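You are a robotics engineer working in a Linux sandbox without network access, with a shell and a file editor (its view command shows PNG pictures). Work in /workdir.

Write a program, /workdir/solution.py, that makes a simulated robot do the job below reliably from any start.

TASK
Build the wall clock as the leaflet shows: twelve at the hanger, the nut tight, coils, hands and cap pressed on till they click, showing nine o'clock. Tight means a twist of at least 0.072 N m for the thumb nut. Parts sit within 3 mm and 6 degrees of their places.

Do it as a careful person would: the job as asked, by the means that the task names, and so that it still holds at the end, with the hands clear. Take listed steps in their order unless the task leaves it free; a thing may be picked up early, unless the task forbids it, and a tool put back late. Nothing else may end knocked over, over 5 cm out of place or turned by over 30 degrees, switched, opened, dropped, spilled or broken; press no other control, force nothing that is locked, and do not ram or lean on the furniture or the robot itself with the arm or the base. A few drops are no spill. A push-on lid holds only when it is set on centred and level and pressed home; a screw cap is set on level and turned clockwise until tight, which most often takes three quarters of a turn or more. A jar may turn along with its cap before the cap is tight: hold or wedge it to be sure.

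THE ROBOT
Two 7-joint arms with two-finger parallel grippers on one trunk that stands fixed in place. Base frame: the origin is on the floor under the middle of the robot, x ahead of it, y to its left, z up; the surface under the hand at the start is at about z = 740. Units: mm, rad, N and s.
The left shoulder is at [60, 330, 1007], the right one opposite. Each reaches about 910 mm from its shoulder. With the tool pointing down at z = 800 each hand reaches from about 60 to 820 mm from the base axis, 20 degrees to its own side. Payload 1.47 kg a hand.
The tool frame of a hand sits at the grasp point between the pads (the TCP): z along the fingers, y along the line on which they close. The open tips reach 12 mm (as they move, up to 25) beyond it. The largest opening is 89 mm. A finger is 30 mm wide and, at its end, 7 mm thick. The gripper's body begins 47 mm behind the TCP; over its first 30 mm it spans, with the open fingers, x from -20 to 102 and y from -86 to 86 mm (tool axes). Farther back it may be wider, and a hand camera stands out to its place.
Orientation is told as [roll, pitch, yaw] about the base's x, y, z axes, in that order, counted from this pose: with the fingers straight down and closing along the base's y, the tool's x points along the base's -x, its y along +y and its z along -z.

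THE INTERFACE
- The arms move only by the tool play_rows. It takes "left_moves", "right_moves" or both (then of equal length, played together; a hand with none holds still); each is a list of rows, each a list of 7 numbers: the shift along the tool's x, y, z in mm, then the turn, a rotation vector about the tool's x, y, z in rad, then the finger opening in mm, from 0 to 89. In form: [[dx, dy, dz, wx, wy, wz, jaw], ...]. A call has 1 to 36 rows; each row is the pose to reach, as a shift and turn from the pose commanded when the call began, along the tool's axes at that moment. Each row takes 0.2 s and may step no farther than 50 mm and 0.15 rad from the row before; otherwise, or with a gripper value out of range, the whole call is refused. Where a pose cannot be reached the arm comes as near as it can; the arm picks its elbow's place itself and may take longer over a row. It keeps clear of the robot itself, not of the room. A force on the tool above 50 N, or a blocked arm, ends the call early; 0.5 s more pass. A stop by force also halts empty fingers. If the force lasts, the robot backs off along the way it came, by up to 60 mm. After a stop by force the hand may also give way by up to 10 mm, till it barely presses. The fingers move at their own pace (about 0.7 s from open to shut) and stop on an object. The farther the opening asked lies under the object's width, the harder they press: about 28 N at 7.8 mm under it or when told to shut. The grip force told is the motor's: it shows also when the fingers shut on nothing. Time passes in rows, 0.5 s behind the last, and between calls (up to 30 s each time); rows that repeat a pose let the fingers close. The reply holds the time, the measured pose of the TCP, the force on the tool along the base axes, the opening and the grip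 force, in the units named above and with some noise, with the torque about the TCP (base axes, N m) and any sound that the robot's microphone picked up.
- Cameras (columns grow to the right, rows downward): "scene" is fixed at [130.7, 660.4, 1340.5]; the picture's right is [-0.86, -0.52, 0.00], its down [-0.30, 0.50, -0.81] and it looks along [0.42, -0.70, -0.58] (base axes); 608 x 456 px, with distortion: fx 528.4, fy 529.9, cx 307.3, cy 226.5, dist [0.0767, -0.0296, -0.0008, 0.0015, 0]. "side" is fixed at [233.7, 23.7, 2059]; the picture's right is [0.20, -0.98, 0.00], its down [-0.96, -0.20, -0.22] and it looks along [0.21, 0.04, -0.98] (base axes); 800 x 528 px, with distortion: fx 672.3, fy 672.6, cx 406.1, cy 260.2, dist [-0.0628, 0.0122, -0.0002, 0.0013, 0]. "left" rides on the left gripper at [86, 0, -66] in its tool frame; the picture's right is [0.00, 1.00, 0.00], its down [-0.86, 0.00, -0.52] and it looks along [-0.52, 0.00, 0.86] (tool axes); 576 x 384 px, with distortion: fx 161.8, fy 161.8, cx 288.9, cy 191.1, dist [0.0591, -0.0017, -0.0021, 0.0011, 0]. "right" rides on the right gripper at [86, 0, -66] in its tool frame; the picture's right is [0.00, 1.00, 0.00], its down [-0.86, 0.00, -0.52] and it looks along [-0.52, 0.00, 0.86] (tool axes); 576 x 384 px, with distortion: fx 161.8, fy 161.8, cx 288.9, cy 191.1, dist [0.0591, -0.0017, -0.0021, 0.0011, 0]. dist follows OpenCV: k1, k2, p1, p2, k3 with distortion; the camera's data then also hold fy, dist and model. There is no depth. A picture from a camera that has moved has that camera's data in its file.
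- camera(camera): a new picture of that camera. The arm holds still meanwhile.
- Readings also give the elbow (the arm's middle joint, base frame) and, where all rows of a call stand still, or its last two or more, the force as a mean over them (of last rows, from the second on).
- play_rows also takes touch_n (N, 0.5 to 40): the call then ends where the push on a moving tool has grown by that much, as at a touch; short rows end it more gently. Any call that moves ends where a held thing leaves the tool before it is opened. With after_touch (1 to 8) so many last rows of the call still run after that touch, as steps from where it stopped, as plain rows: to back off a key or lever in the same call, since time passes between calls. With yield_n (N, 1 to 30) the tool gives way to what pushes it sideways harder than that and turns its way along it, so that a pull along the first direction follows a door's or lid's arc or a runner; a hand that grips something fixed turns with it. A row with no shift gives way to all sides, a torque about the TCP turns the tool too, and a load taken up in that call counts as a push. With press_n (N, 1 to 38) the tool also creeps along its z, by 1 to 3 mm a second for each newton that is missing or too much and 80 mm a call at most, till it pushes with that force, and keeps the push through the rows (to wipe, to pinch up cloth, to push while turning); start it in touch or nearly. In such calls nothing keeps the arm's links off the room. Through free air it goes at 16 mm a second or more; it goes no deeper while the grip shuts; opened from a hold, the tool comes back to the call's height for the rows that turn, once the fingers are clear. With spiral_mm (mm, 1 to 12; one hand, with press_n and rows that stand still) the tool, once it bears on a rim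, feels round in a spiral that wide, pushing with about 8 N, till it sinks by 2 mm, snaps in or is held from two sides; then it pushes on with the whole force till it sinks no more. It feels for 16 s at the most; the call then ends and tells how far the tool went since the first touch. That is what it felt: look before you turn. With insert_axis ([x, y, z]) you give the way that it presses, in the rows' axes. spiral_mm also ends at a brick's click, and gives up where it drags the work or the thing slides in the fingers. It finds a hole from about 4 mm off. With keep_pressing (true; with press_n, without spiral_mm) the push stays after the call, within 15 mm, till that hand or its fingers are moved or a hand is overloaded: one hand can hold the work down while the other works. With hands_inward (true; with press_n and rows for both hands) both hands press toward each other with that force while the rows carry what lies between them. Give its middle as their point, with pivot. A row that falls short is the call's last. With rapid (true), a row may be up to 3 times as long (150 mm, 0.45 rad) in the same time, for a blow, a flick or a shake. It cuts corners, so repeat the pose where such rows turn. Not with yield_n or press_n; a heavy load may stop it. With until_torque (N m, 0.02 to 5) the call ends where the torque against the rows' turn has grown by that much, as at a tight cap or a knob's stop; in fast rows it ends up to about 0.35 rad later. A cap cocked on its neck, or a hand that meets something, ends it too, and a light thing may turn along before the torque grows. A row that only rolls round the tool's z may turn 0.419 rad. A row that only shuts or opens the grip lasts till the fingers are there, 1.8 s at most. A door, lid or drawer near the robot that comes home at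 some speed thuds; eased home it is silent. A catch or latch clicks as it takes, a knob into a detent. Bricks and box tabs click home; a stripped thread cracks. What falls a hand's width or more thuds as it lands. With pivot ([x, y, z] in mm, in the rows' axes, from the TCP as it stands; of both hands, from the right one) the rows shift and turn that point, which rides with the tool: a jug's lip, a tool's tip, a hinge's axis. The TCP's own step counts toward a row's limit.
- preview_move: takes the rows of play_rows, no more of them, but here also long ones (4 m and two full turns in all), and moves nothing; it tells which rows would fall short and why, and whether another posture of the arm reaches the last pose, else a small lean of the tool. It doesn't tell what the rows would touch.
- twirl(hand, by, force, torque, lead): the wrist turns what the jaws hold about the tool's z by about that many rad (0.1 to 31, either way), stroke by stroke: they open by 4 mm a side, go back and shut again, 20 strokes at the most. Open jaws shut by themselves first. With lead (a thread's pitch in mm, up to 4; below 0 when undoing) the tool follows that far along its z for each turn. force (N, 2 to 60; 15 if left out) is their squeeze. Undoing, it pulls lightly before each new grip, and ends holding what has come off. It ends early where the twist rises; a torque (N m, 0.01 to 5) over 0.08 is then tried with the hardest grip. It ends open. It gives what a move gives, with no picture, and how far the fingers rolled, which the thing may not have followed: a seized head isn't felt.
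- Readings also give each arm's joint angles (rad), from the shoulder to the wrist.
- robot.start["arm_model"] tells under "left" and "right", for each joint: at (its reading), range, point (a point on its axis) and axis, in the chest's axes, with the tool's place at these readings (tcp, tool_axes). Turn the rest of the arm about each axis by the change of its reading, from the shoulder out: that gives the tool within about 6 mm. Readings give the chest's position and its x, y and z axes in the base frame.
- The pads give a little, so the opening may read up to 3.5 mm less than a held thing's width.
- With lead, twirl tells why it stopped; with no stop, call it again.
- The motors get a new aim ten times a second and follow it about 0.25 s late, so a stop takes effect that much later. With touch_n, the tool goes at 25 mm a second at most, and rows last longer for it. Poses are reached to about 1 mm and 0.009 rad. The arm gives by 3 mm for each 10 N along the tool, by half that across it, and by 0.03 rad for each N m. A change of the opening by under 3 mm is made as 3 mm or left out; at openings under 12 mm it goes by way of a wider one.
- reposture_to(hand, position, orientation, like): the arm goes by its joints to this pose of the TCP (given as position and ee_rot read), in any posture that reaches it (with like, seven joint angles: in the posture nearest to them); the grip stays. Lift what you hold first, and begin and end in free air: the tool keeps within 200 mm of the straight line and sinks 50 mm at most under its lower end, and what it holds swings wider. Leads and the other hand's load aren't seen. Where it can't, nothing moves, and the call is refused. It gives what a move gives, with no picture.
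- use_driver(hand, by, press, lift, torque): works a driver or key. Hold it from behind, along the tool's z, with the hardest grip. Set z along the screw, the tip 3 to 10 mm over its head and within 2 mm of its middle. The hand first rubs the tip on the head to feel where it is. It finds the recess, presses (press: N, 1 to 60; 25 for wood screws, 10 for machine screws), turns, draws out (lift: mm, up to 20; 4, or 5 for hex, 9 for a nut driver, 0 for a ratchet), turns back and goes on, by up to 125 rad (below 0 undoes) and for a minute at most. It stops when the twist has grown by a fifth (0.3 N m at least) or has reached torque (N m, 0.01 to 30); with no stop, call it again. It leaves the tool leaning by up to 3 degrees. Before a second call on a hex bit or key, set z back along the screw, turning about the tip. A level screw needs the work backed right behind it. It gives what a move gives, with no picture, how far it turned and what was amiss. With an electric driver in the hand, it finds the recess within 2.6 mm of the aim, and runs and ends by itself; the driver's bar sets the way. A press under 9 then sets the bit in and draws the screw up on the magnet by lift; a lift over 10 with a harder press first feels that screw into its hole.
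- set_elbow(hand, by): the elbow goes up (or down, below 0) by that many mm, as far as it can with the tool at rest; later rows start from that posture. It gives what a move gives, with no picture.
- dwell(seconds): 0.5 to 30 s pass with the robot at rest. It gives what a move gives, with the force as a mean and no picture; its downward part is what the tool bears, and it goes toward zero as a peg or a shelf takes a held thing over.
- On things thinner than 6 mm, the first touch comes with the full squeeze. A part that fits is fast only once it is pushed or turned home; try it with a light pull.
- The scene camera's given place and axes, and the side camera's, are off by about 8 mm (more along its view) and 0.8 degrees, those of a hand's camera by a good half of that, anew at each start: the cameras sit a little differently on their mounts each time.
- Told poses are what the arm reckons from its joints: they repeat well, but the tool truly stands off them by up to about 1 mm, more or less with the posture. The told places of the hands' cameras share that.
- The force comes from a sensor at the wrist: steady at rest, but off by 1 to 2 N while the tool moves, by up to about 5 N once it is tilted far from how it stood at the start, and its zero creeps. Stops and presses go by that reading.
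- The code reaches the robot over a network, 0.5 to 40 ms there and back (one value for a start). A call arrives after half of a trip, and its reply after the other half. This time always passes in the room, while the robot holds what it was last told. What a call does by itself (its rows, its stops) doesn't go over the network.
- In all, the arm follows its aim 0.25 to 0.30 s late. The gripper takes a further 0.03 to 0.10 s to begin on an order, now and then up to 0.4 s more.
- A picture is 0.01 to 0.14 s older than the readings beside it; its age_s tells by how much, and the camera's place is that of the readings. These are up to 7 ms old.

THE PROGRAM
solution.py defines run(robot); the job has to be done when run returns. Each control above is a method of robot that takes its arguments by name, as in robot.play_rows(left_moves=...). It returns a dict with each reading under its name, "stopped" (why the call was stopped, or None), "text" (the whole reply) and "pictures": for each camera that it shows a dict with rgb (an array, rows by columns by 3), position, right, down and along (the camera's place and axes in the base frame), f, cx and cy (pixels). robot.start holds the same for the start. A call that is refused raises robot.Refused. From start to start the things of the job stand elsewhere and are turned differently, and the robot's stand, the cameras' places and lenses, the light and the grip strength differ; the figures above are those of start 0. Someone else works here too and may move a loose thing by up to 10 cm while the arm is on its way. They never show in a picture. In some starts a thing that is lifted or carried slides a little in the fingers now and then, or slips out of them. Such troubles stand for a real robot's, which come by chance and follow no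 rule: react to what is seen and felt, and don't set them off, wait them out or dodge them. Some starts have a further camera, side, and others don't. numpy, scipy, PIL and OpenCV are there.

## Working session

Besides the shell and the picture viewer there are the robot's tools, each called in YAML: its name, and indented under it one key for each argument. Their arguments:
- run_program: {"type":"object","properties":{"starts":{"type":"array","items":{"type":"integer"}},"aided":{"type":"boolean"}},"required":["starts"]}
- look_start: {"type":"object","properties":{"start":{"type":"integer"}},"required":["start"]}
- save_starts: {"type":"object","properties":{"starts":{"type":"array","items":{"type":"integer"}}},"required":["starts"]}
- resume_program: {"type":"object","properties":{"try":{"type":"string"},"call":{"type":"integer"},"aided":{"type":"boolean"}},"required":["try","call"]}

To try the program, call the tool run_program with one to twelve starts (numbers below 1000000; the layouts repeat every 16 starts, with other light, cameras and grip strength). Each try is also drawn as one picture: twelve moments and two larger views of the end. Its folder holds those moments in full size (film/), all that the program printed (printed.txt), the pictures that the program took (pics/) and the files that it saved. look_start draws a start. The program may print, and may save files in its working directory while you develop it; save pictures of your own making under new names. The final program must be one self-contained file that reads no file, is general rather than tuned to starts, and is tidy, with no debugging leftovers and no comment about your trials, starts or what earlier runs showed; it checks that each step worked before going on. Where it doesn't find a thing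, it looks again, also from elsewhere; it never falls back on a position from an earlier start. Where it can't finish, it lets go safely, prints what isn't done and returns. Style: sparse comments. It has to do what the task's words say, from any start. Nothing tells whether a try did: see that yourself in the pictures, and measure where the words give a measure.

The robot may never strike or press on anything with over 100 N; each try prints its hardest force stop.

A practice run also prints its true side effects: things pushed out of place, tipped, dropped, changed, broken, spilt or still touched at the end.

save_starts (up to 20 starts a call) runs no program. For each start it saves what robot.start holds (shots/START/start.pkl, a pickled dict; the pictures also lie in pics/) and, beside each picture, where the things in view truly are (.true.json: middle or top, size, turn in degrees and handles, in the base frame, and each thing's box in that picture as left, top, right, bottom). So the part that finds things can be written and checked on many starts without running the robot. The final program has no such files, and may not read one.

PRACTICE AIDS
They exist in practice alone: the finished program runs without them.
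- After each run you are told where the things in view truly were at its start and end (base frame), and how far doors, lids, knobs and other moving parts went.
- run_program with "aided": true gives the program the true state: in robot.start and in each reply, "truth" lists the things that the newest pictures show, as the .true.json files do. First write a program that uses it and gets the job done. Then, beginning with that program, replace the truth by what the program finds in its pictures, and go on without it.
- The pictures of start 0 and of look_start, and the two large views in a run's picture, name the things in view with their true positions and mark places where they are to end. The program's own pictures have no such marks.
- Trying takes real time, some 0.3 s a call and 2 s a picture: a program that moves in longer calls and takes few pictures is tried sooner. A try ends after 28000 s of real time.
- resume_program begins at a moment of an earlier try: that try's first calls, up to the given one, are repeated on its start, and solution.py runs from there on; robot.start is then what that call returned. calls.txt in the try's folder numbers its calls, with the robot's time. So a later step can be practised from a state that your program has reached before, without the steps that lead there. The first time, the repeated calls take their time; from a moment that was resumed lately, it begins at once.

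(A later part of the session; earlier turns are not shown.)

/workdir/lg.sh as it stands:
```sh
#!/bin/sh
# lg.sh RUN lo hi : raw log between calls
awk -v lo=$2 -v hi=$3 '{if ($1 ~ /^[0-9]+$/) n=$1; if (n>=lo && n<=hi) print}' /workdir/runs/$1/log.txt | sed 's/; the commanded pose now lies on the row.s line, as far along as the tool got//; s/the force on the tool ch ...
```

```bash
cd /workdir && ./lg.sh 016_start4 128 165 200 | grep -v "camera left"; echo; ./lg.sh 016_start3 64 110 | grep ">>>";  ./lg.sh 016_start3 570 578
```

```text
128 left=(4, [-0.01, 0.03, -30.0, 0.0, 0.0, 0.0, 0.0]) -> 263.7 [664.0, 360.9, 821.6] [0.002, -0.001, 1.92] [0.0, 0.3, -1.2] [-0.02, -0.04, 0.0] 8.1 27.5 []
129 left=(13, [112.86, 126.05, -24.58, -0.0, 0.0, -0.87, 0.0]) -> 266.8 [584.2, 211.9, 846.4] [0.002, 0.003, 2.787] [0.0, 0.4, -0.9] [-0.01, -0.04, 0.02] 8.1 27.8 []
   >>>   fit1 dial shift [-0.2  0.3  0. ] tool [-0.3 -0.2 -0. ] sc 0.76
   >>> held_as_seen expected [557.7 140.5 816.2] seen dial p[557.5 140.8 816.2] yaw -0.5 tilt 0 sc 0.76 | err [ 0.5 -0.2 -0.4] T0 dyaw -0.5 [0.1s]
131 left=(1, [0.14, 0.21, 0.03, -0.0, -0.0, -0.0, 0.0]) -> 267.6 [584.2, 212.0, 846.2] [0.0, 0.003, 2.796] [-0.3, 0.3, -0.8] [0.0, -0.06, 0.02] 8.1 27.9 []
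   >>> hover [584.4 211.7 806.2] [0.1s]
132 left=(11, [0.0, -0.06, 24.0, 0.0, 0.0, 0.0, 0.0]) touch_n=4.0 -> 270.4 [584.5, 212.3, 822.0] [0.0, 0.003, 2.796] [-0.1, 0.1, -0.8] [0.03, -0.04, 0.02] 8.1 27.9 []
   >>> lower short -0.2 foot [558.5 141.  791.6] F [-0.1  0.1 -0.8] [0.0s]
133 left=(17, [0.01, 0.09, 7.97, 0.0, 0.0, 0.0, 0.0]) touch_n=3 -> 274.3 [584.3, 211.8, 814.3] [0.0, 0.003, 2.796] [-0.2, 0.2, -0.6] [0.03, -0.04, 0.01] 8.1 27.4 []
   >>> lower short 0.1 foot [558.3 140.5 783.9] F [-0.2  0.2 -0.6] [0.0s]
134 left=(9, [0.01, 0.0, 8.51, 0.0, 0.0, 0.0, 0.0]) touch_n=3 -> 276.6 [584.7, 212.0, 806.1] [0.004, 0.0, 2.796] [-0.1, 0.6, 0.9] [-0.03, 0.08, 0.02] 8.1 28.3 []
   >>> lower short 0.4 foot [558.6 140.6 776. ] F [-0.1  0.6  0.9] [0.0s]
135 left=(3, [0.0, 0.0, 0.0, 0.0, 0.0, 0.0, 18.1]) -> 278.0 [584.4, 212.1, 805.8] [0.004, 0.0, 2.796] [0.1, 0.6, 0.0] [-0.09, 0.0, 0.02] 18.1 0.0 []
136 left=(4, [0.03, 0.09, -45.0, 0.0, 0.0, 0.0, 18.1]) -> 279.3 [584.1, 212.0, 850.5] [0.002, 0.0, 2.796] [0.0, 0.2, -0.3] [-0.04, -0.01, 0.02] 18.1 0.1 []
137 left=(23, [61.59, 282.23, 47.88, -0.44, -0.27, -2.0, 89.0]) -> 284.9 [546.3, -75.0, 803.6] [0.002, -0.438, -1.45] [0.0, -0.1, -0.5] [-0.03, -0.01, 0.03] 88.8 0.1 []
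139 left=(19, [23.59, -21.25, -16.44, 0.5, 0.18, 1.49, 89.0]) -> 289.3 [521.9, -49.6, 808.5] [-0.002, -0.21, -3.02] [0.4, 0.6, 0.2] [-0.09, 0.02, 0.01] 88.8 0.1 []
141 left=(19, [21.85, -28.35, 0.43, 0.5, -0.18, 1.49, 89.0]) -> 293.6 [539.9, -18.5, 803.5] [-0.002, -0.435, 1.697] [-0.1, 0.7, 0.4] [-0.11, -0.05, 0.0] 88.8 0.1 []
143 left=(23, [50.6, -24.59, -23.57, 0.77, 0.0, 1.66, 89.0]) -> 298.8 [570.4, -71.4, 803.2] [0.0, -0.435, -0.14] [-0.6, 0.0, -0.2] [-0.02, -0.11, 0.02] 88.8 0.2 []
   >>> locate (T0 0.56) (T15 0.40) (T18 0.39) (T18 0.38) (T17 0.36) coil p[542.5 -44.7 752. ] yaw 0.5 tilt 0 sc 0.56 | err [-0.5  0.3  0.2] T0 [0.9s]
   >>> examine coil at [543. -47. 752.] -> coil p[542.5 -44.7 752. ] yaw 0.5 tilt 0 sc 0.56 | err [-0.5  0.3  0.2] T0 [1.2s]
   >>> plan_fitting az -45 lean 0 x_up 0.00 pt [ 7.5  0.  23.9] jaw 33 [1.4s]
145 left=(28, [33.87, 26.66, -16.36, -0.54, 0.18, -2.45, 33.0]) -> 307.5 [536.9, -39.4, 803.6] [-0.001, -0.002, 2.355] [0.3, 0.4, -0.1] [-0.08, 0.02, 0.02] 33.2 0.0 []
   >>>   fit1 coil shift [0.1 0.  0. ] tool [ 0.1 -0.1 -0. ] sc 0.39
147 left=(11, [0.05, -0.03, 23.95, 0.0, 0.0, 0.0, 33.0]) touch_n=4.0 -> 310.3 [536.9, -39.5, 779.4] [-0.001, -0.004, 2.355] [0.0, 0.4, -0.1] [-0.04, -0.02, 0.01] 33.2 0.1 []
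148 left=(3, [0.0, 0.0, 0.0, 0.0, 0.0, 0.0, 0.0]) -> 311.9 [536.9, -39.5, 779.4] [-0.001, -0.004, 2.355] [0.1, 0.4, 0.0] [-0.05, 0.01, 0.01] 21.9 27.7 []
   >>> descend_and_shut left width 21.9 [0.1s]
149 left=(3, [-0.02, -0.01, -20.0, 0.0, 0.0, 0.0, 0.0]) -> 313.0 [536.8, -39.3, 800.2] [-0.001, -0.002, 2.355] [-0.1, 0.6, -0.1] [-0.09, -0.04, 0.01] 21.9 28.2 []
150 left=(20, [-68.04, -212.56, -30.39, 0.36, -0.33, 1.61, 0.0]) -> 317.6 [639.5, 158.8, 830.1] [-0.002, -0.438, 0.718] [-0.2, 0.4, 0.3] [-0.09, -0.02, -0.01] 21.6 27.6 []
152 left=(22, [38.43, 24.51, -18.0, -0.89, -0.0, -1.9, 0.0]) -> 322.5 [591.0, 149.9, 830.7] [0.002, -0.435, 2.813] [0.1, 0.9, 0.3] [-0.1, -0.02, 0.06] 21.6 28.0 []
154 left=(23, [38.55, 24.55, -17.92, -0.88, 0.0, -1.9, 0.0]) -> 327.7 [623.5, 113.2, 830.8] [0.0, -0.436, -1.37] [-0.1, 0.2, -0.4] [-0.04, -0.03, 0.03] 21.6 28.1 []
   >>> sight_post pin p[617.4 140.8 776. ] yaw -0.0 tilt 0 sc 0.33 clock face p[558.1 140.5 776. ] yaw -0.0 tilt 0 sc 0.35 | err [0.1 0.5 0.4] T0 dyaw -0.0 [0.3s]
156 left=(21, [32.38, -8.09, -2.39, 0.39, 0.31, 1.74, 0.0]) -> 332.7 [609.8, 141.1, 818.5] [-0.002, -0.004, 3.135] [0.1, 0.3, -0.1] [-0.05, 0.01, 0.01] 21.6 28.2 []
   >>>   fit1 coil shift [ 0.1 -0.2 -0. ] tool [ 0.1  0.2 -0. ] sc 0.37
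   >>> held_as_seen expected [617.5 141.1 791.1] seen coil p[617.5 141.1 791.1] yaw 45.2 tilt 0 sc 0.00 | err [-0.5  0.1 -1.7] T0 [0.1s]
158 left=(1, [-0.0, 0.04, -0.08, -0.0, 0.0, 0.0, 0.0]) -> 333.6 [609.7, 141.1, 818.6] [-0.002, -0.004, 3.135] [0.1, 0.6, 0.0] [-0.09, 0.0, 0.01] 21.6 27.7 []
   >>> hover [609.8 140.8 807.4] [0.1s]
159 left=(12, [0.05, 0.01, 13.1, 0.0, 0.0, 0.0, 0.0]) touch_n=3.0 -> 336.7 [609.4, 140.6, 806.9] [-0.002, -0.004, 3.135] [0.3, 0.5, 0.2] [-0.08, 0.0, 0.01] 21.6 28.0 ["stopped in row 12 (left hand): T
   >>> lower short 1.0 foot [617.1 140.6 779.5] F [0.3 0.5 0.2] [0.0s]
   >>> ease_in off [-0.4 -0.2 -0.5] [0.0s]
160 left=(10, [-3.92, -1.31, 11.02, 0.0, 0.0, 0.0, 0.0]) touch_n=18 -> 339.2 [609.9, 140.6, 806.2] [0.002, 0.012, 3.135] [-0.8, 0.6, 12.4] [-0.07, -0.09, 0.02] 21.6 28.2 []
161 left=(12, [-4.96, -1.65, 13.27, 0.0, 0.0, 0.0, 0.0]) touch_n=25 -> 342.2 [609.7, 140.8, 804.8] [0.004, 0.014, 3.136] [0.3, 1.0, 28.1] [0.07, 0.42, 0.01] 21.6 28.2 []
162 left=(14, [-5.86, -1.97, 15.58, 0.0, 0.0, 0.0, 0.0]) touch_n=32 -> 345.5 [609.4, 140.9, 804.8] [0.007, 0.028, 3.136] [0.2, 0.5, 49.0] [0.21, 0.71, 0.02] 21.6 28.1 []
   >>> press_home False foot [617.9 140.7 777.7] [0.0s]
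163 left=(4, [1.12, 0.28, -39.98, 0.0, 0.0, 0.0, 0.0]) -> 346.8 [599.7, 143.3, 809.5] [0.005, 0.012, 3.133] [8.3, -3.2, -0.5] [-0.16, -0.22, -0.01] 20.5 28.0 []
   >>> plan_laying [491.3 -28.1 779.4] z_axis [ 0.  0. -1.] -> coil p[497.3 -33.  752. ] yaw 5.9 tilt 0 sc 0.00 | err [-42.7 -50.    0.2] T0 [0.0s]
164 left=(13, [-107.0, 172.23, 9.67, 0.0, -0.01, 0.68, 0.0]) -> 350.0 [487.5, -26.2, 797.3] [0.004, -0.012, 2.449] [-0.1, 0.4, -0.1] [-0.06, -0.03, 0.02] 20.5 27.7 []
165 left=(19, [-406.07, -192.09, -198.61, -0.0, 0.01, -0.69, 0.0]) -> 354.3 [301.9, 380.9, 1001.1] [-0.003, -0.007, 3.14] [0.4, 0.5, -0.3] [-0.07, 0.04, 0.02] 20.5 28.2 []
   >>> END

   >>> locate (T0 0.49) (T0 0.49) movement p[825.  176.2 752. ] yaw 4.3 tilt 0 sc 0.49 | err [-0.  -0.4  0.3] T0 dyaw 0.3 [1.0s]
   >>> examine movement at [802. 168. 760.] -> movement p[825.  176.2 752. ] yaw 4.3 tilt 0 sc 0.49 | err [-0.  -0.4  0.3] T0 dyaw 0.3 [1.4s]
   >>> plan_fitting None [0.0s]
   >>> plan_ferry left az -176 lean 15 x_up -0.26 pt [ 0.   0.  14.7] jaw 68 [0.6s]
   >>>   fit1 movement shift [0.2 0.2 0. ] tool [-0.2  0.2  0.1] sc 0.37
   >>> descend_and_shut left width 56.1 [0.1s]
   >>> plan_laying [775.4 223.5 781.1] z_axis [ 0.06 -0.16 -0.98] -> movement p[778.7 214.9 753.7] yaw -68.6 tilt 5 sc 0.00 | err [-40.4  45.4 -17.4] T0 dyaw -72.6 [0.1s]
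   >>> lower short 6.9 foot [778.7 214.8 760.1] F [0.  0.2 0.6] [0.0s]
   >>> locate (T0 0.45) (T0 0.45) movement p[778.9 214.6 752. ] yaw -68.6 tilt 0 sc 0.45 | err [-0.   0.1  0.3] T0 dyaw 0.4 [1.0s]
   >>> locate (T0 0.47) (T0 0.47) movement p[778.9 214.5 752. ] yaw -68.7 tilt 0 sc 0.47 | err [-0.  -0.1  0.3] T0 dyaw 0.3 [1.5s]
   >>> examine movement at [776. 222. 769.] -> movement p[778.9 214.5 752. ] yaw -68.7 tilt 0 sc 0.47 | err [-0.  -0.1  0.3] T0 dyaw 0.3 [3.1s]
   >>> plan_fitting None [0.0s]
   >>> plan_ferry left az 21 lean 15 x_up 0.26 pt [ 0.   0.  14.7] jaw 68 [0.8s]
   >>>   fit1 movement shift [0.2 0.2 0. ] tool [ 0.2 -0.1  0.1] sc 0.39
   >>> descend_and_shut left width 56.1 [0.1s]
   >>> plan_laying [774.6 221.9 781.8] z_axis [ 0.17 -0.03 -0.98] -> movement p[774.2 213.9 754.6] yaw -98.5 tilt 5 sc 0.00 | err [  2.5  -0.4 -17.2] T0 dyaw -29.5 [0.1s]
   >>> lower short 0.8 foot [774.7 213.9 755. ] F [0.1 0.5 0. ] [0.0s]
570 left=(25, [-54.82, -77.68, -22.1, 0.19, -0.42, 2.11, 89.0]) -> 1330.6 [779.7, 224.7, 823.8] [0.0, -0.438, 0.635] [0.6, 0.6, -0.2] [-0.07, 0.06, -0.03] 88.7 0.1 []
571 camera left ('examine', 'movement', 563)
   >>> locate (T0 0.50) (T0 0.50) movement p[774.5 213.6 752. ] yaw -98.5 tilt 0 sc 0.50 | err [ 0.6 -0.5  0.3] T0 dyaw -0.5 [1.1s]
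   >>> examine movement at [776. 222. 762.] -> movement p[774.5 213.6 752. ] yaw -98.5 tilt 0 sc 0.50 | err [ 0.6 -0.5  0.3] T0 dyaw -0.5 [1.5s]
   >>> plan_fitting None [0.0s]
   >>> plan_ferry left az -8 lean 15 x_up 0.26 pt [ 0.   0.  14.7] jaw 68 [0.5s]
572 left=(24, [16.26, 2.78, 16.42, -0.21, 0.34, -2.37, 67.5]) -> 1337.6 [772.1, 222.1, 802.1] [0.0, 0.26, 2.993] [0.2, 0.6, -0.2] [-0.07, 0.02, -0.04] 66.6 0.0 []
573 camera left ('descend_and_shut', 'movement', 571)
   >>>   fit1 movement shift [-0.3  0.2  0. ] tool [-0.3 -0.1 -0.1] sc 0.38
574 left=(11, [-6.21, 0.01, 23.09, 0.0, 0.0, 0.0, 67.5]) touch_n=4.0 -> 1340.5 [771.8, 222.3, 778.2] [0.0, 0.26, 2.993] [0.4, 0.3, -0.5] [-0.04, 0.05, -0.02] 66.6 0.1 []
575 left=(3, [0.0, 0.0, 0.0, 0.0, 0.0, 0.0, 0.0]) -> 1342.1 [771.7, 222.2, 778.5] [0.0, 0.26, 2.993] [0.6, 0.3, -0.6] [-0.06, 0.08, -0.02] 56.1 24.0 []
   >>> descend_and_shut left width 56.1 [0.1s]
576 left=(3, [5.17, -0.0, -19.32, 0.0, 0.0, 0.0, 0.0]) -> 1343.2 [772.0, 222.7, 797.6] [0.0, 0.26, 2.993] [0.2, 0.6, -1.0] [-0.08, 0.02, -0.03] 56.1 23.9 []
   >>> plan_laying [773.7 222.1 781.1] z_axis [ 0.17 -0.03 -0.98] -> movement p[774.2 213.9 754.3] yaw -98.6 tilt 5 sc 0.00 | err [  1.4  -0.5 -17.4] T0 dyaw -0.6 [0.1s]
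577 left=(8, [2.43, -0.13, -2.1, -0.0, -0.09, 0.0, 0.0]) -> 1344.9 [773.7, 221.8, 856.3] [-0.002, 0.176, 2.993] [0.6, 0.1, -0.9] [-0.01, 0.08, -0.01] 0.0 18.5 ['stopped in row 5 (left hand): the held thing left the tool; the comma
578 left=(4, [6.96, -0.01, -39.39, 0.0, 0.0, 0.0, 0.0]) -> 1346.3 [773.4, 221.8, 896.7] [-0.002, 0.18, 2.993] [0.4, 0.7, -1.0] [-0.1, 0.05, -0.03] 0.0 18.7 []
```

```bash
cd /workdir && ls && wc -l p*.py dev*.py
```

```text
__pycache__
ba.py
cal0.pkl
cal0.py
cal1.pkl
cal1.py
cal2.py
clean.py
core.py
dev2.py
devlog.py
e.py
e1.py
e2.py
e3.py
e4.py
f1.py
film.py
h.py
kin.py
lay.py
lg.sh
lib0.py
mk.sh
mounts.pkl
o1.txt
o2.txt
p1_base.py
p2_shapes.py
p3_view.py
p4_arm.py
p5_find.py
p6_bench.py
p6_read.py
p7_job.py
pics
runs
s1.py
s10.py
s11.py
s12.py
s13.py
s14.py
s2.py
s3.py
s4.py
s5.py
s6.py
s7.py
s8.py
s9.py
shots
solution.py
start0
t2.py
t3.py
tools.py
v
  106 p1_base.py
  160 p2_shapes.py
  167 p3_view.py
  116 p4_arm.py
  228 p5_find.py
  228 p6_bench.py
  106 p6_read.py
  350 p7_job.py
   74 dev2.py
   30 devlog.py
 1565 total
```

```bash
cd /workdir && cat p1_base.py p2_shapes.py
```

```text
import itertools
import math
from functools import cached_property

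import cv2
import numpy as np
from scipy import ndimage
from scipy.spatial.transform import Rotation

DOWN = np.diag([-1.0, 1.0, -1.0])
UP = np.array([0.0, 0.0, 1.0])
LENS_PLACE = np.array([86.3, 0.0, -66.5])
LENS_AXES = np.array([[0, -0.856, -0.517], [1, 0, 0], [0, -0.517, 0.856]])
rad = math.radians


def vec(*values):
    return np.array(values, float)


def unit(v):
    return v / np.linalg.norm(v, axis=-1, keepdims=True)


def wrap(angle, period=2 * math.pi):
    return (angle + period / 2) % period - period / 2


def heading(angle):
    return vec(math.cos(angle), math.sin(angle), 0)


def bearing(v):
    return math.atan2(v[1], v[0])


def spin(rotvec):
    return cv2.Rodrigues(np.asarray(rotvec, float))[0]


def spin_of(matrix):
    return Rotation.from_matrix(matrix).as_rotvec()


def leaning(towards, tilt, yaw=0.0):
    return spin(heading(towards + math.pi / 2) * tilt) @ spin(UP * yaw)


def tool_axes(azimuth, tilt=0.0):
    """Fingers down with the camera toward azimuth; a positive tilt raises the camera."""
    return spin(UP * (azimuth + math.pi)) @ spin([0, tilt, 0]) @ DOWN


def tip_depth(jaw):
    return math.sqrt(55.0 ** 2 - (jaw / 2 - 9) ** 2) - 30.04


def straight(start, goal, step=40.0):
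    shift, turn = goal[0] - start[0], spin_of(goal[1] @ start[1].T)
    count = max(1, math.ceil(np.linalg.norm(shift) / step), math.ceil(np.linalg.norm(turn) / 0.14))
    return [(start[0] + shift * k / count, spin(turn * k / count) @ start[1]) for k in range(1, count + 1)]


class Chain:
    def __init__(self, start, side):
        model = start["arm_model"][side]
        chest, origin = np.array(start["chest axes"]).T, np.array(start["chest position"])
        self.at, self.range = np.array(model["at"]), np.array(model["range"])
        self.points = np.array(model["point"] + [model["tcp"]]) @ chest.T + origin
        self.axes = unit(np.array(model["axis"]) @ chest.T)
        self.tool = Rotation.from_matrix(chest @ np.array(model["tool_axes"]).T).as_matrix()

    def forward(self, q):
        turned, points, axes = np.eye(3), [self.points[0]], []
        for i in range(7):
            axes.append(turned @ self.axes[i])
            turned = turned @ spin(self.axes[i] * (q[i] - self.at[i]))
            points.append(points[-1] + turned @ (self.points[i + 1] - self.points[i]))
        return np.array(points), np.array(axes), turned @ self.tool

    def solve(self, p, axes, q):
        q = np.array(q, float)
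        for _ in range(40):
            points, joint_axes, tool = self.forward(q)
            error = np.r_[(p - points[7]) / 300, spin_of(axes @ tool.T), -q[2]]
            if np.abs(error).max() < 5e-4:
                return q
            jac = np.vstack([np.cross(joint_axes, points[7] - points[:7]).T / 300, joint_axes.T, np.eye(7)[2]])
            step = np.linalg.solve(jac.T @ jac + 1e-4 * np.eye(7), jac.T @ error)
            q += step * min(1, 0.4 / np.abs(step).max())
        return None

    def posture(self, p, axes):
        """Joint angles with the elbow straight up, or None where the pose is out of easy reach."""
        azimuth = bearing(p - 247 * axes[:, 2] - self.points[0])
        q = vec(azimuth * self.axes[0][2], 0.4, 0, 1.7, 0, 1.0, 0)
        _, joint_axes, tool = self.forward(q)
        q[6] = spin_of(axes @ tool.T) @ joint_axes[6]
        q = self.solve(p, axes, q)
        if q is None:
            return None
        q = wrap(q)
        inside = (q > self.range[:, 0] + 0.1) & (q < self.range[:, 1] - 0.1)
        return q if inside.all() and q[3] > 0.62 else None


def line(a, b, gap=1.5):
    a, b = np.array(a, float), np.array(b, float)
    count = max(2, round(np.linalg.norm(b - a) / gap))
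    shares = (np.arange(count)[:, None] + 0.5) / count
    return np.c_[a + shares * (b - a), np.tile(unit(b - a), (count, 1))]


def circle(centre, radius, axis=UP, gap=1.5):
    angles = np.linspace(0, 2 * math.pi, int(np.clip(2 * math.pi * radius / gap, 10, 120)), endpoint=False)[:, None]
    first = unit(np.cross(axis, vec(0.31, 0.89, 0.13)))
    outward = np.cos(angles) * first + np.sin(angles) * np.cross(axis, first)
    return np.c_[centre + radius * outward, np.cross(axis, outward)]


class Tube:
    """Solids give their distance to points, and the edges seen from an eye as rows of point and tangent."""

    def __init__(self, radius, low, high, hole=0.0, at=(0.0, 0.0)):
        self.radius, self.low, self.high, self.hole, self.at = radius, low, high, hole, vec(*at, 0)
        self.rims = np.vstack([circle(self.at + z * UP, r) for z in (low, high) for r in (radius, hole) if r])

    def distance(self, p):
        r = np.hypot(p[..., 0] - self.at[0], p[..., 1] - self.at[1])
        across = np.maximum(r - self.radius, self.hole - r) if self.hole else r - self.radius
        return np.maximum(across, np.maximum(self.low - p[..., 2], p[..., 2] - self.high))

    def edges(self, eye):
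        towards = eye - self.at
        swing = math.acos(min(1, self.radius / max(1e-6, math.hypot(*towards[:2]))))
        feet = [self.at + self.radius * heading(bearing(towards) + side * swing) for side in (-1, 1) if swing]
        return np.vstack([self.rims] + [line(foot + self.low * UP, foot + self.high * UP) for foot in feet])


class Prism:
    def __init__(self, corners, low, high, gap=2.0):
        self.low, self.high = low, high
        feet = np.c_[corners, np.zeros(len(corners))]
        ends = np.roll(feet, -1, 0)
        self.normals = unit(np.cross(ends - feet, UP))
        self.levels = (self.normals * feet).sum(1)
        self.lines = np.vstack([line(a + z * UP, b + z * UP, gap) for a, b in zip(feet, ends) for z in (low, high)]
                               + [line(a + low * UP, a + high * UP, gap) for a in feet if high - low > 5])

    def distance(self, p):
        return np.maximum((p @ self.normals.T - self.levels).max(-1), np.maximum(self.low - p[..., 2], p[..., 2] - self.high))

    def edges(self, eye):
        return self.lines


def box(xs, ys, zs, gap=3.0):
    return Prism([(xs[0], ys[0]), (xs[1], ys[0]), (xs[1], ys[1]), (xs[0], ys[1])], *zs, gap)


def pointer(half, shoulder, length, thick):
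    return Prism([(4, -half), (shoulder, -half), (length, 0), (shoulder, half), (4, half)], 0, thick, 1.5)


class Ball:
    def __init__(self, radius, z, cut=None):
        self.radius, self.centre = radius, z * UP
        self.cut = z - radius if cut is None else cut

    def distance(self, p):
        return np.maximum(np.linalg.norm(p - self.centre, axis=-1) - self.radius, self.cut - p[..., 2])

    def edges(self, eye):
        outline = circle(self.centre, self.radius, unit(eye - self.centre), 1.0)
        rim = circle(self.cut * UP, math.sqrt(max(0.01, self.radius ** 2 - (self.centre[2] - self.cut) ** 2)), gap=1.0)
        facing = ((rim[:, :3] - self.centre) * (eye - rim[:, :3])).sum(1) > 0
        shown = (facing != (eye[2] < self.cut)) & (self.cut > self.centre[2] - self.radius)
        return np.vstack([outline[outline[:, 2] > self.cut], rim[shown]])


class Marks:
    def __init__(self, *rows):
        self.rows = np.vstack(rows)

    def distance(self, p):
        return np.full(p.shape[:-1], 999.0)

    def edges(self, eye):
        return self.rows


class Body:
    """Solids at a pose; a body can itself be a solid of another."""

    def __init__(self, kind, p, axes=np.eye(3), solids=None):
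        self.kind, self.p, self.axes = kind, np.array(p, float), axes
        self.solids = solids or SOLIDS[kind]
        self.score = 0.0

    @property
    def middle(self):
        return self.world(MIDDLES.get(self.kind, 0 * UP))

    @property
    def tilt(self):
        return math.acos(np.clip(self.axes[2, 2], -1, 1))

    @property
    def yaw(self):
        return bearing(self.axes[:, 0])

    def copy(self):
        return Body(self.kind, self.p, self.axes, self.solids)

    def skin(self):
        rows = np.vstack([solid.edges(vec(*eye) * 999) for solid in self.solids for eye in ((1, 0, 0), (0, 1, 0), (1, 1, 0))])
        return self.world(np.unique(rows[:, :3].round(1), axis=0))

    def within(self, p, axes):
        return Body(self.kind, (self.p - p) @ axes, axes.T @ self.axes, self.solids)

    def riding(self, p, axes):
        return Body(self.kind, p + axes @ self.p, axes @ self.axes, self.solids)

    def world(self, local):
        return self.p + local @ self.axes.T

    def distance(self, points):
        local = (points - self.p) @ self.axes
        return np.min([solid.distance(local) for solid in self.solids], 0)

    def edges(self, eye):
        rows = np.vstack([solid.edges((eye - self.p) @ self.axes) for solid in self.solids])
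        points, tangents = self.world(rows[:, :3]), rows[:, 3:] @ self.axes.T
        return np.c_[points, tangents][~self.hides(points, eye)]

    def hides(self, points, eye):
        steps = vec(0.6, 1.4, 2.5, 4, 6.5, 10, 14, 19, 25, 33, 42)[:, None, None]
        return self.distance(points + steps * unit(eye - points)).min(0) < -0.12


# Each part stands on its own z = 0; its x points to twelve, or along a clock hand.
PINS = [60 * heading(k * math.pi / 2) for k in range(4)]
BAY = [box(sorted((x0 - 8, x1 - 8)), sorted((side * y0, side * 32)), (8, 16.6))
       for side in (1, -1) for x0, x1, y0 in ((-32, 32, 28.75), (28.75, 32, 14), (-28.75, -32, 14))]
SHAFT = [Tube(4, 15, 28.7), Tube(2.6, 28.7, 36.8), Tube(1.5, 36.8, 48.4)]
SOLIDS = {
    "board": [box((-140, 140), (-280, 280), (-12, 0), 8)],
    "case": [Tube(78, 8, 23.4, 70), box((76, 104), (-12, 12), (18, 20)), *BAY,
             *[Tube(r, low, high, at=pin[:2]) for pin in PINS for r, low, high in ((6.2, 8, 24), (2.8, 24, 33.6))]],
    "face": [Tube(80, 0, 4), Tube(79, 4, 12, 72.5)],
    "dial": [Marks(circle(4 * UP, 4.05, gap=1.0), *[circle(pin + 4 * UP, 3.35, gap=1.0) for pin in PINS])],
    "movement": [box((-35.6, 19.4), (-27.5, 27.5), (0, 15)), *SHAFT],
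    "coil": [Tube(10.4, 0, 8, 3.0), Ball(4.5, 11.9)],
    "nut": [Tube(10.9, 0, 7.5, 4.3)],
    "hour": [Tube(6.9, 0, 6.8, 2.7), pointer(2.4, 25.5, 31, 3.6)],
    "minute": [Tube(5.9, 0, 6.7, 1.7), pointer(2.25, 37.3, 45.5, 3.8)],
    "cap": [Ball(6.5, 5.0, 0)],
    "pin": [Tube(2.8, 4, 9.6)],
    "shaft": SHAFT,
    "spot": [Tube(11, 0, 17)],
}
MIDDLES = {"movement": vec(-8, 0, 8), "coil": vec(0, 0, 5), "nut": vec(0, 0, 4), "hour": vec(7, 0, 3),
           "minute": vec(14, 0, 3), "cap": vec(0, 0, 5)}
```

```bash
cd /workdir && cat p3_view.py p4_arm.py
```

```text
def sample(image, pixels):
    flat = np.asarray(pixels, np.float32).reshape(-1, 2)
    padded = np.vstack([flat, np.zeros((-len(flat) % 512, 2), np.float32)]).reshape(-1, 512, 2)
    values = cv2.remap(image, padded, None, cv2.INTER_LINEAR, borderMode=cv2.BORDER_REPLICATE)
    return values.reshape(-1, *image.shape[2:])[:len(flat)].reshape(np.shape(pixels)[:-1] + image.shape[2:])


def finger_hulls(jaw):
    half, tip = jaw / 2, tip_depth(jaw)
    blocks = [(16.5, [(half - 0.5, tip), (half + 7.5, tip), (half - 0.5, tip - 40), (half + 7.5, tip - 40)]),
              (13, [(half + 7, tip - 12), (half + 13, tip - 14), (half + 3, tip - 42), (half + 15, tip - 42)]),
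              (18, [(half + 2, tip - 36), (half + 16, tip - 34), (half + 24, tip - 58), (64, -70), (9, -70)]),
              (28, [(0, -46), (50, -46), (0, -70), (50, -70)])]
    return [vec(*[(x, side * y, z) for y, z in corners for x in (-width, width)])
            for side in (1, -1) for width, corners in blocks]


class View:
    def __init__(self, picture, tcp, tool, jaw, mount):
        self.rgb = np.asarray(picture["rgb"])[..., :3].astype(np.float32)
        self.focal = vec(picture["f"], picture.get("fy", picture["f"]))
        self.centre = vec(picture["cx"], picture["cy"])
        self.dist = np.asarray(picture.get("dist", np.zeros(5)), float)
        self.tcp, self.tool, self.jaw = tcp, tool, jaw
        self.set_mount(mount)

    def set_mount(self, mount):
        self.place = self.tcp + self.tool @ (LENS_PLACE + mount[:3])
        self.axes = self.tool @ spin(mount[3:6]) @ LENS_AXES
        self.open = np.zeros(self.rgb.shape[:2], np.uint8)
        self.open[4:-4, 4:-4] = 1
        for hull in finger_hulls(self.jaw):
            pixels = cv2.convexHull(np.int32(self.project(self.tcp + hull @ self.tool.T) * 16))
            cv2.fillConvexPoly(self.open, pixels, 0, shift=4)

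    def project(self, points):
        local = (points - self.place) @ self.axes
        depth = np.maximum(local[..., 2], 1e-3)
        x, y = np.clip(local[..., 0] / depth, -3, 3), np.clip(local[..., 1] / depth, -3, 3)
        k1, k2, p1, p2, k3 = self.dist
        r2 = np.minimum(x * x + y * y, 9.0)
        gain = 1 + r2 * (k1 + r2 * (k2 + r2 * k3))
        u = x * gain + 2 * p1 * x * y + p2 * (r2 + 2 * x * x)
        v = y * gain + p1 * (r2 + 2 * y * y) + 2 * p2 * x * y
        return np.stack([u, v], -1) * self.focal + self.centre

    def rays(self, pixels):
        flat = (np.asarray(pixels, float).reshape(-1, 1, 2) - self.centre) / self.focal
        flat = cv2.undistortPointsIter(flat, np.eye(3), self.dist, None, None, (3, 30, 1e-7)).reshape(-1, 2)
        return unit(np.c_[flat, np.ones(len(flat))] @ self.axes.T).reshape(np.shape(pixels)[:-1] + (3,))

    def sees(self, points):
        """Whether points are in the picture and not behind a finger."""
        return sample(self.open, self.project(points)) > 0

    def colours(self, points):
        return sample(self.rgb, self.project(points))

    @cached_property
    def tensor(self):
        """Squared relative contrast by doubled direction, at twice the picture's size."""
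        fine = cv2.GaussianBlur(cv2.resize(self.rgb, None, fx=2, fy=2, interpolation=cv2.INTER_CUBIC), (0, 0), 1.1)
        light = cv2.GaussianBlur(fine.mean(2), (0, 0), 6) + 20
        fine = cv2.transform(fine, np.float32([[0.33, 0.33, 0.33], [CH, 0, -CH], [-CH / 2, CH, -CH / 2]]))
        gx, gy = cv2.Sobel(fine, -1, 1, 0) / 4, cv2.Sobel(fine, -1, 0, 1) / 4
        return np.dstack([(gx * gx - gy * gy).sum(2), 2 * (gx * gy).sum(2)]) / light[..., None] ** 2

    @cached_property
    def soft_tensor(self):
        size = np.linalg.norm(self.tensor, axis=-1, keepdims=True)
        return cv2.resize(cv2.GaussianBlur(self.tensor / (size + 4 * E0 ** 2), (0, 0), 1.5), None, fx=0.5, fy=0.5)

    def edge_normals(self, points, tangents):
        pixels = self.project(points)
        along = unit(self.project(points + 0.3 * tangents) - pixels + 1e-9)
        x, y = along[:, 1], -along[:, 0]
        return pixels, np.c_[x, y], np.c_[x * x - y * y, 2 * x * y]

    def edge_offsets(self, points, tangents, reach):
        """For each model edge point: the way across the edge, how far along it the picture's edge lies
        (mm), the pixels per mm, and how clear that edge is (0 to 1)."""
        across = unit(np.cross(points - self.place, tangents))
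        pixels, normal, twice = self.edge_normals(points, tangents)
        scale = ((self.project(points + 0.3 * across) - pixels) * normal).sum(-1) / 0.3
        steps = np.arange(-math.ceil(reach * 3) - 1, math.ceil(reach * 3) + 2) / 2
        tensor = sample(self.tensor, 2 * (pixels[:, None] + steps[:, None] * normal[:, None]) + 0.5)
        energy = np.sqrt(np.maximum((tensor * twice[:, None]).sum(-1), 0))
        before, middle, after = energy[:, :-2], energy[:, 1:-1], energy[:, 2:]
        peak = (middle > before) & (middle >= after)
        places = steps[1:-1] + 0.25 * (after - before) / np.maximum(2 * middle - before - after, 1e-9) * peak
        clear = peak * middle ** 2 / (middle ** 2 + E0 ** 2)
        best = np.arange(len(points)), (clear * middle ** 0.3 * np.exp(-0.5 * (places / reach) ** 2)).argmax(1)
        return across * np.sign(scale)[:, None], places[best] / np.abs(scale), np.abs(scale), clear[best]


CH, E0 = 0.8, 0.04
FINGER_EDGES = np.vstack([line((-14.4, 0.27, -20), (-14.4, 0.27, -7), 1), line((-10, 0.3, -1.15), (9, 0.3, -1.15), 1),
                          line((16, 3, -2.6), (16, 5.5, -2.6), 1), line((16, 6.8, -5), (16, 6.8, -13), 1)])


def edge_terms(view, points, tangents, reach):
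    """Least-squares terms in pixels: the move of a point across its edge, the miss, and a weight."""
    across, offset, scale, clear = view.edge_offsets(points, tangents, reach)
    return across * scale[:, None], offset * scale, clear / (1 + (2 * offset * scale / reach) ** 2)


def seen_edges(body, view, others=()):
    points, tangents = np.hsplit(body.edges(view.place), 2)
    keep = view.sees(points)
    for other in others:
        keep &= ~other.hides(points, view.place)
    return points[keep], tangents[keep]


FREE = np.eye(6)
SHIFTS, FLAT = FREE[:3], FREE[[0, 1, 5]]


def fit(body, views, reaches=(3, 2, 1.2, 0.8), freedom=FREE, others=()):
    """Draws the body's edges onto those in the pictures; freedom's rows are the allowed shifts and turns."""
    for reach in reaches:
        middle = body.middle
        normal, push, agree, count = np.diag([1, 1, 1, 60, 60, 60]) * 0.5 / reach, np.zeros(6), 0.0, 1e-9
        for view in views:
            points, tangents = seen_edges(body, view, others)
            if len(points) > 3:
                across, miss, weight = edge_terms(view, points, tangents, reach)
                jac = np.c_[across, np.cross(points - middle, across)]
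                normal, push = normal + jac.T @ (jac * weight[:, None]), push + jac.T @ (weight * miss)
                agree, count = agree + weight.sum(), count + len(points)
        step = freedom.T @ np.linalg.solve(freedom @ normal @ freedom.T, freedom @ push)
        body.axes = spin(step[3:]) @ body.axes
        body.p = body.p + middle + step[:3] - body.middle
        body.score = agree / count
    return body


def finger_points(view):
    rows = np.vstack([(FINGER_EDGES + vec(0, view.jaw / 2, tip_depth(view.jaw), 0, 0, 0)) * vec(1, side, 1, 1, side, 1)
                      for side in (1, -1)])
    return view.tcp + rows[:, :3] @ view.tool.T, rows[:, 3:] @ view.tool.T


def calibrate(mount, finger_views, dial=None, dial_views=()):
    """The camera's shift and turn on its mount, from the fingers' outlines and the dial's holes."""
    level = dial.p[2] if dial else 0
    stiff = np.r_[[0.04] * 3, [1.2e4] * 3, 0, 0, 0.5, 0] + 1e-6
    for reach in ((8, 6, 4) if dial is None else ()) + (2.5, 2, 1.5, 1, 0.8):
        normal = np.diag(stiff)
        push = -stiff * np.r_[mount, 0, 0, dial.p[2] - level if dial else 0, 0]
        for view in [*finger_views, *dial_views]:
            view.set_mount(mount)
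            on_dial = view in dial_views
            points, tangents = seen_edges(dial, view) if on_dial else finger_points(view)
            if len(points):
                across, miss, weight = edge_terms(view, points, tangents, reach)
                moved = np.c_[across, np.cross(points - dial.p, across)[:, 2]] if on_dial else np.zeros((len(miss), 4))
                jac = np.c_[-across @ view.tool, -np.cross(points - view.place, across) @ view.tool, moved]
                weight = weight * (0.3 if on_dial else 1.0)
                normal, push = normal + jac.T @ (jac * weight[:, None]), push + jac.T @ (weight * miss)
        step = np.linalg.solve(normal, push)
        mount = mount + step[:6]
        if dial:
            dial.p, dial.axes = dial.p + step[6:9], spin(step[9] * UP) @ dial.axes
    return mount


SKYLINE = 824.0


class Trouble(Exception):
    """A step went wrong in a way that another attempt may mend."""


class Arm:
    def __init__(self, robot, side):
        self.robot, self.side = robot, side
        self.chain = Chain(robot.start, side)
        self.shoulder = self.chain.points[0]
        self.mount = np.zeros(6)
        self.jaw, self.held = 89.0, None
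        self.read(robot.start)

    def read(self, reply, path=None):
        """Takes in a reply. Rows count from the commanded pose, so that is tracked beside the reached one."""
        self.reply = reply
        self.p = np.array(reply[self.side + "_position"], float)
        self.axes = Rotation.from_euler("xyz", reply[self.side + "_ee_rot"]).as_matrix() @ DOWN
        self.width = reply[self.side + "_gripper_width"]
        self.force = np.array(reply[self.side + "_force"], float)
        self.q = np.array(reply[self.side + "_joint angles"], float)
        aim = None
        if path and "out of reach" not in reply["text"]:
            aim = path[-1]
            if reply["stopped"]:
                fine = [pose for a, b in zip(path, path[1:]) for pose in straight(a, b, 0.25)]
                aim = min(fine, key=lambda pose: np.linalg.norm(pose[0] - self.p))
        if aim is None or np.linalg.norm(aim[0] - self.p) > 2.5:
            self.aim, self.aim_axes, self.doubt = self.p, self.axes, 1.0
        elif np.linalg.norm(aim[0] - path[0][0]) > 0.3 or len(path) == 1:
            share = self.doubt / (self.doubt + 1)
            self.aim = aim[0] + share * (self.p - aim[0])
            self.aim_axes = spin(share * spin_of(self.axes @ aim[1].T)) @ aim[1]
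            self.doubt = share + 0.03
        else:
            self.aim, self.aim_axes = aim
        return reply

    def play(self, poses, jaw=None, **options):
        self.jaw = self.jaw if jaw is None else float(np.clip(jaw, 0, 89))
        rows = [[*map(float, self.aim_axes.T @ (p - self.aim)), *map(float, spin_of(self.aim_axes.T @ axes)), self.jaw]
                for p, axes in poses]
        path = None if "press_n" in options else [(self.aim, self.aim_axes)] + poses
        return self.read(self.robot.play_rows(**{self.side + "_moves": rows}, **options), path)

    def follow(self, poses, jaw=None, **options):
        while poses:
            count = min(36, len(poses))
            for k, (_, axes) in enumerate(poses[:count]):
                if np.linalg.norm(spin_of(self.aim_axes.T @ axes)) > 2.8:
                    count = k
                    break
            reply = self.play(poses[:count], jaw, **options)
            poses = poses[count:]
            if reply["stopped"]:
                break
        return reply

    def move(self, p=None, axes=None, jaw=None, step=40.0, hold=0, **options):
        goal = (self.aim if p is None else p, self.aim_axes if axes is None else axes)
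        return self.follow(straight((self.aim, self.aim_axes), goal, step) + [goal] * hold, jaw, **options)

    def lower(self, p, slow=8.0, touch=4.0, step=1.2):
        """Goes straight to p, the last stretch slowly, unless something is touched; tells how far short it ended."""
        start, way = (self.aim, self.aim_axes), p - self.aim
        near = (p - way * min(1, slow / (np.linalg.norm(way) + 1e-9)), self.aim_axes)
        self.follow(straight(start, near, 4.5) + straight(near, (p, self.aim_axes), step), touch_n=touch)
        return self.p[2] - p[2]

    def grip(self, jaw):
        self.move(jaw=jaw, hold=2)

    @property
    def carried(self):
        return self.held.riding(self.p, self.axes)

    def perch(self, p, axes, height):
        """A reachable pose above the given one, drawn toward the shoulder where need be."""
        inward = unit((self.shoulder - p) * vec(1, 1, 0))
        for back in (0, 10, 20, 40, 70, 110, -30, -60):
            high = vec(p[0], p[1], max(p[2], height)) + back * inward
            q = self.chain.posture(high, axes)
            if q is not None:
                return high, q
        return vec(p[0], p[1], max(p[2], height)), self.q

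    def travel(self, p, axes, jaw=None):
        """Up, over by the joints, and down, so that the wrist never turns through its stop."""
        hang = self.held.skin()[:, 2].max() if self.held else 0
        height = SKYLINE + max(25, hang) + 35 * (max(axes[2, 2], self.axes[2, 2]) > -0.8)
        first, q0 = self.perch(self.aim, self.aim_axes, height)
        last, q1 = self.perch(p, axes, height)
        if abs(self.q[2]) > 0.45 or np.abs(self.q - q0)[[0, 4, 6]].max() > 0.9:
            self.move(first)
            self.reposture(first + 50 * UP, self.aim_axes, q0)
        poses = straight((self.aim, self.aim_axes), (first, self.aim_axes), 20)
        for share in np.linspace(0, 1, 2 + int(np.abs(q1 - q0).max() / 0.4))[1:-1]:
            points, _, tool = self.chain.forward(q0 + share * (q1 - q0))
            poses += straight(poses[-1], (vec(*points[7, :2], max(points[7, 2], min(first[2], last[2]))), tool))
        poses += straight(poses[-1], (last, axes)) + [(last, axes)]
        self.follow(poses + straight(poses[-1], (p, axes), 20), jaw)
        if np.linalg.norm(self.p - p) > 2.5 or self.reply["stopped"]:
            raise Trouble(f"the {self.side} arm stopped short: {self.reply['stopped']}")

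    def reposture(self, p, axes, q):
        angles = Rotation.from_matrix(axes @ DOWN).as_euler("xyz")
        reply = self.robot.reposture_to(hand=self.side, position=p.tolist(), orientation=angles.tolist(), like=q.tolist())
        self.doubt = 0.2
        self.read(reply, [(p, axes)])

    def look(self):
        picture = self.robot.camera(camera=self.side)["pictures"][self.side]
        return View(picture, self.p, self.axes, self.width, self.mount)
```

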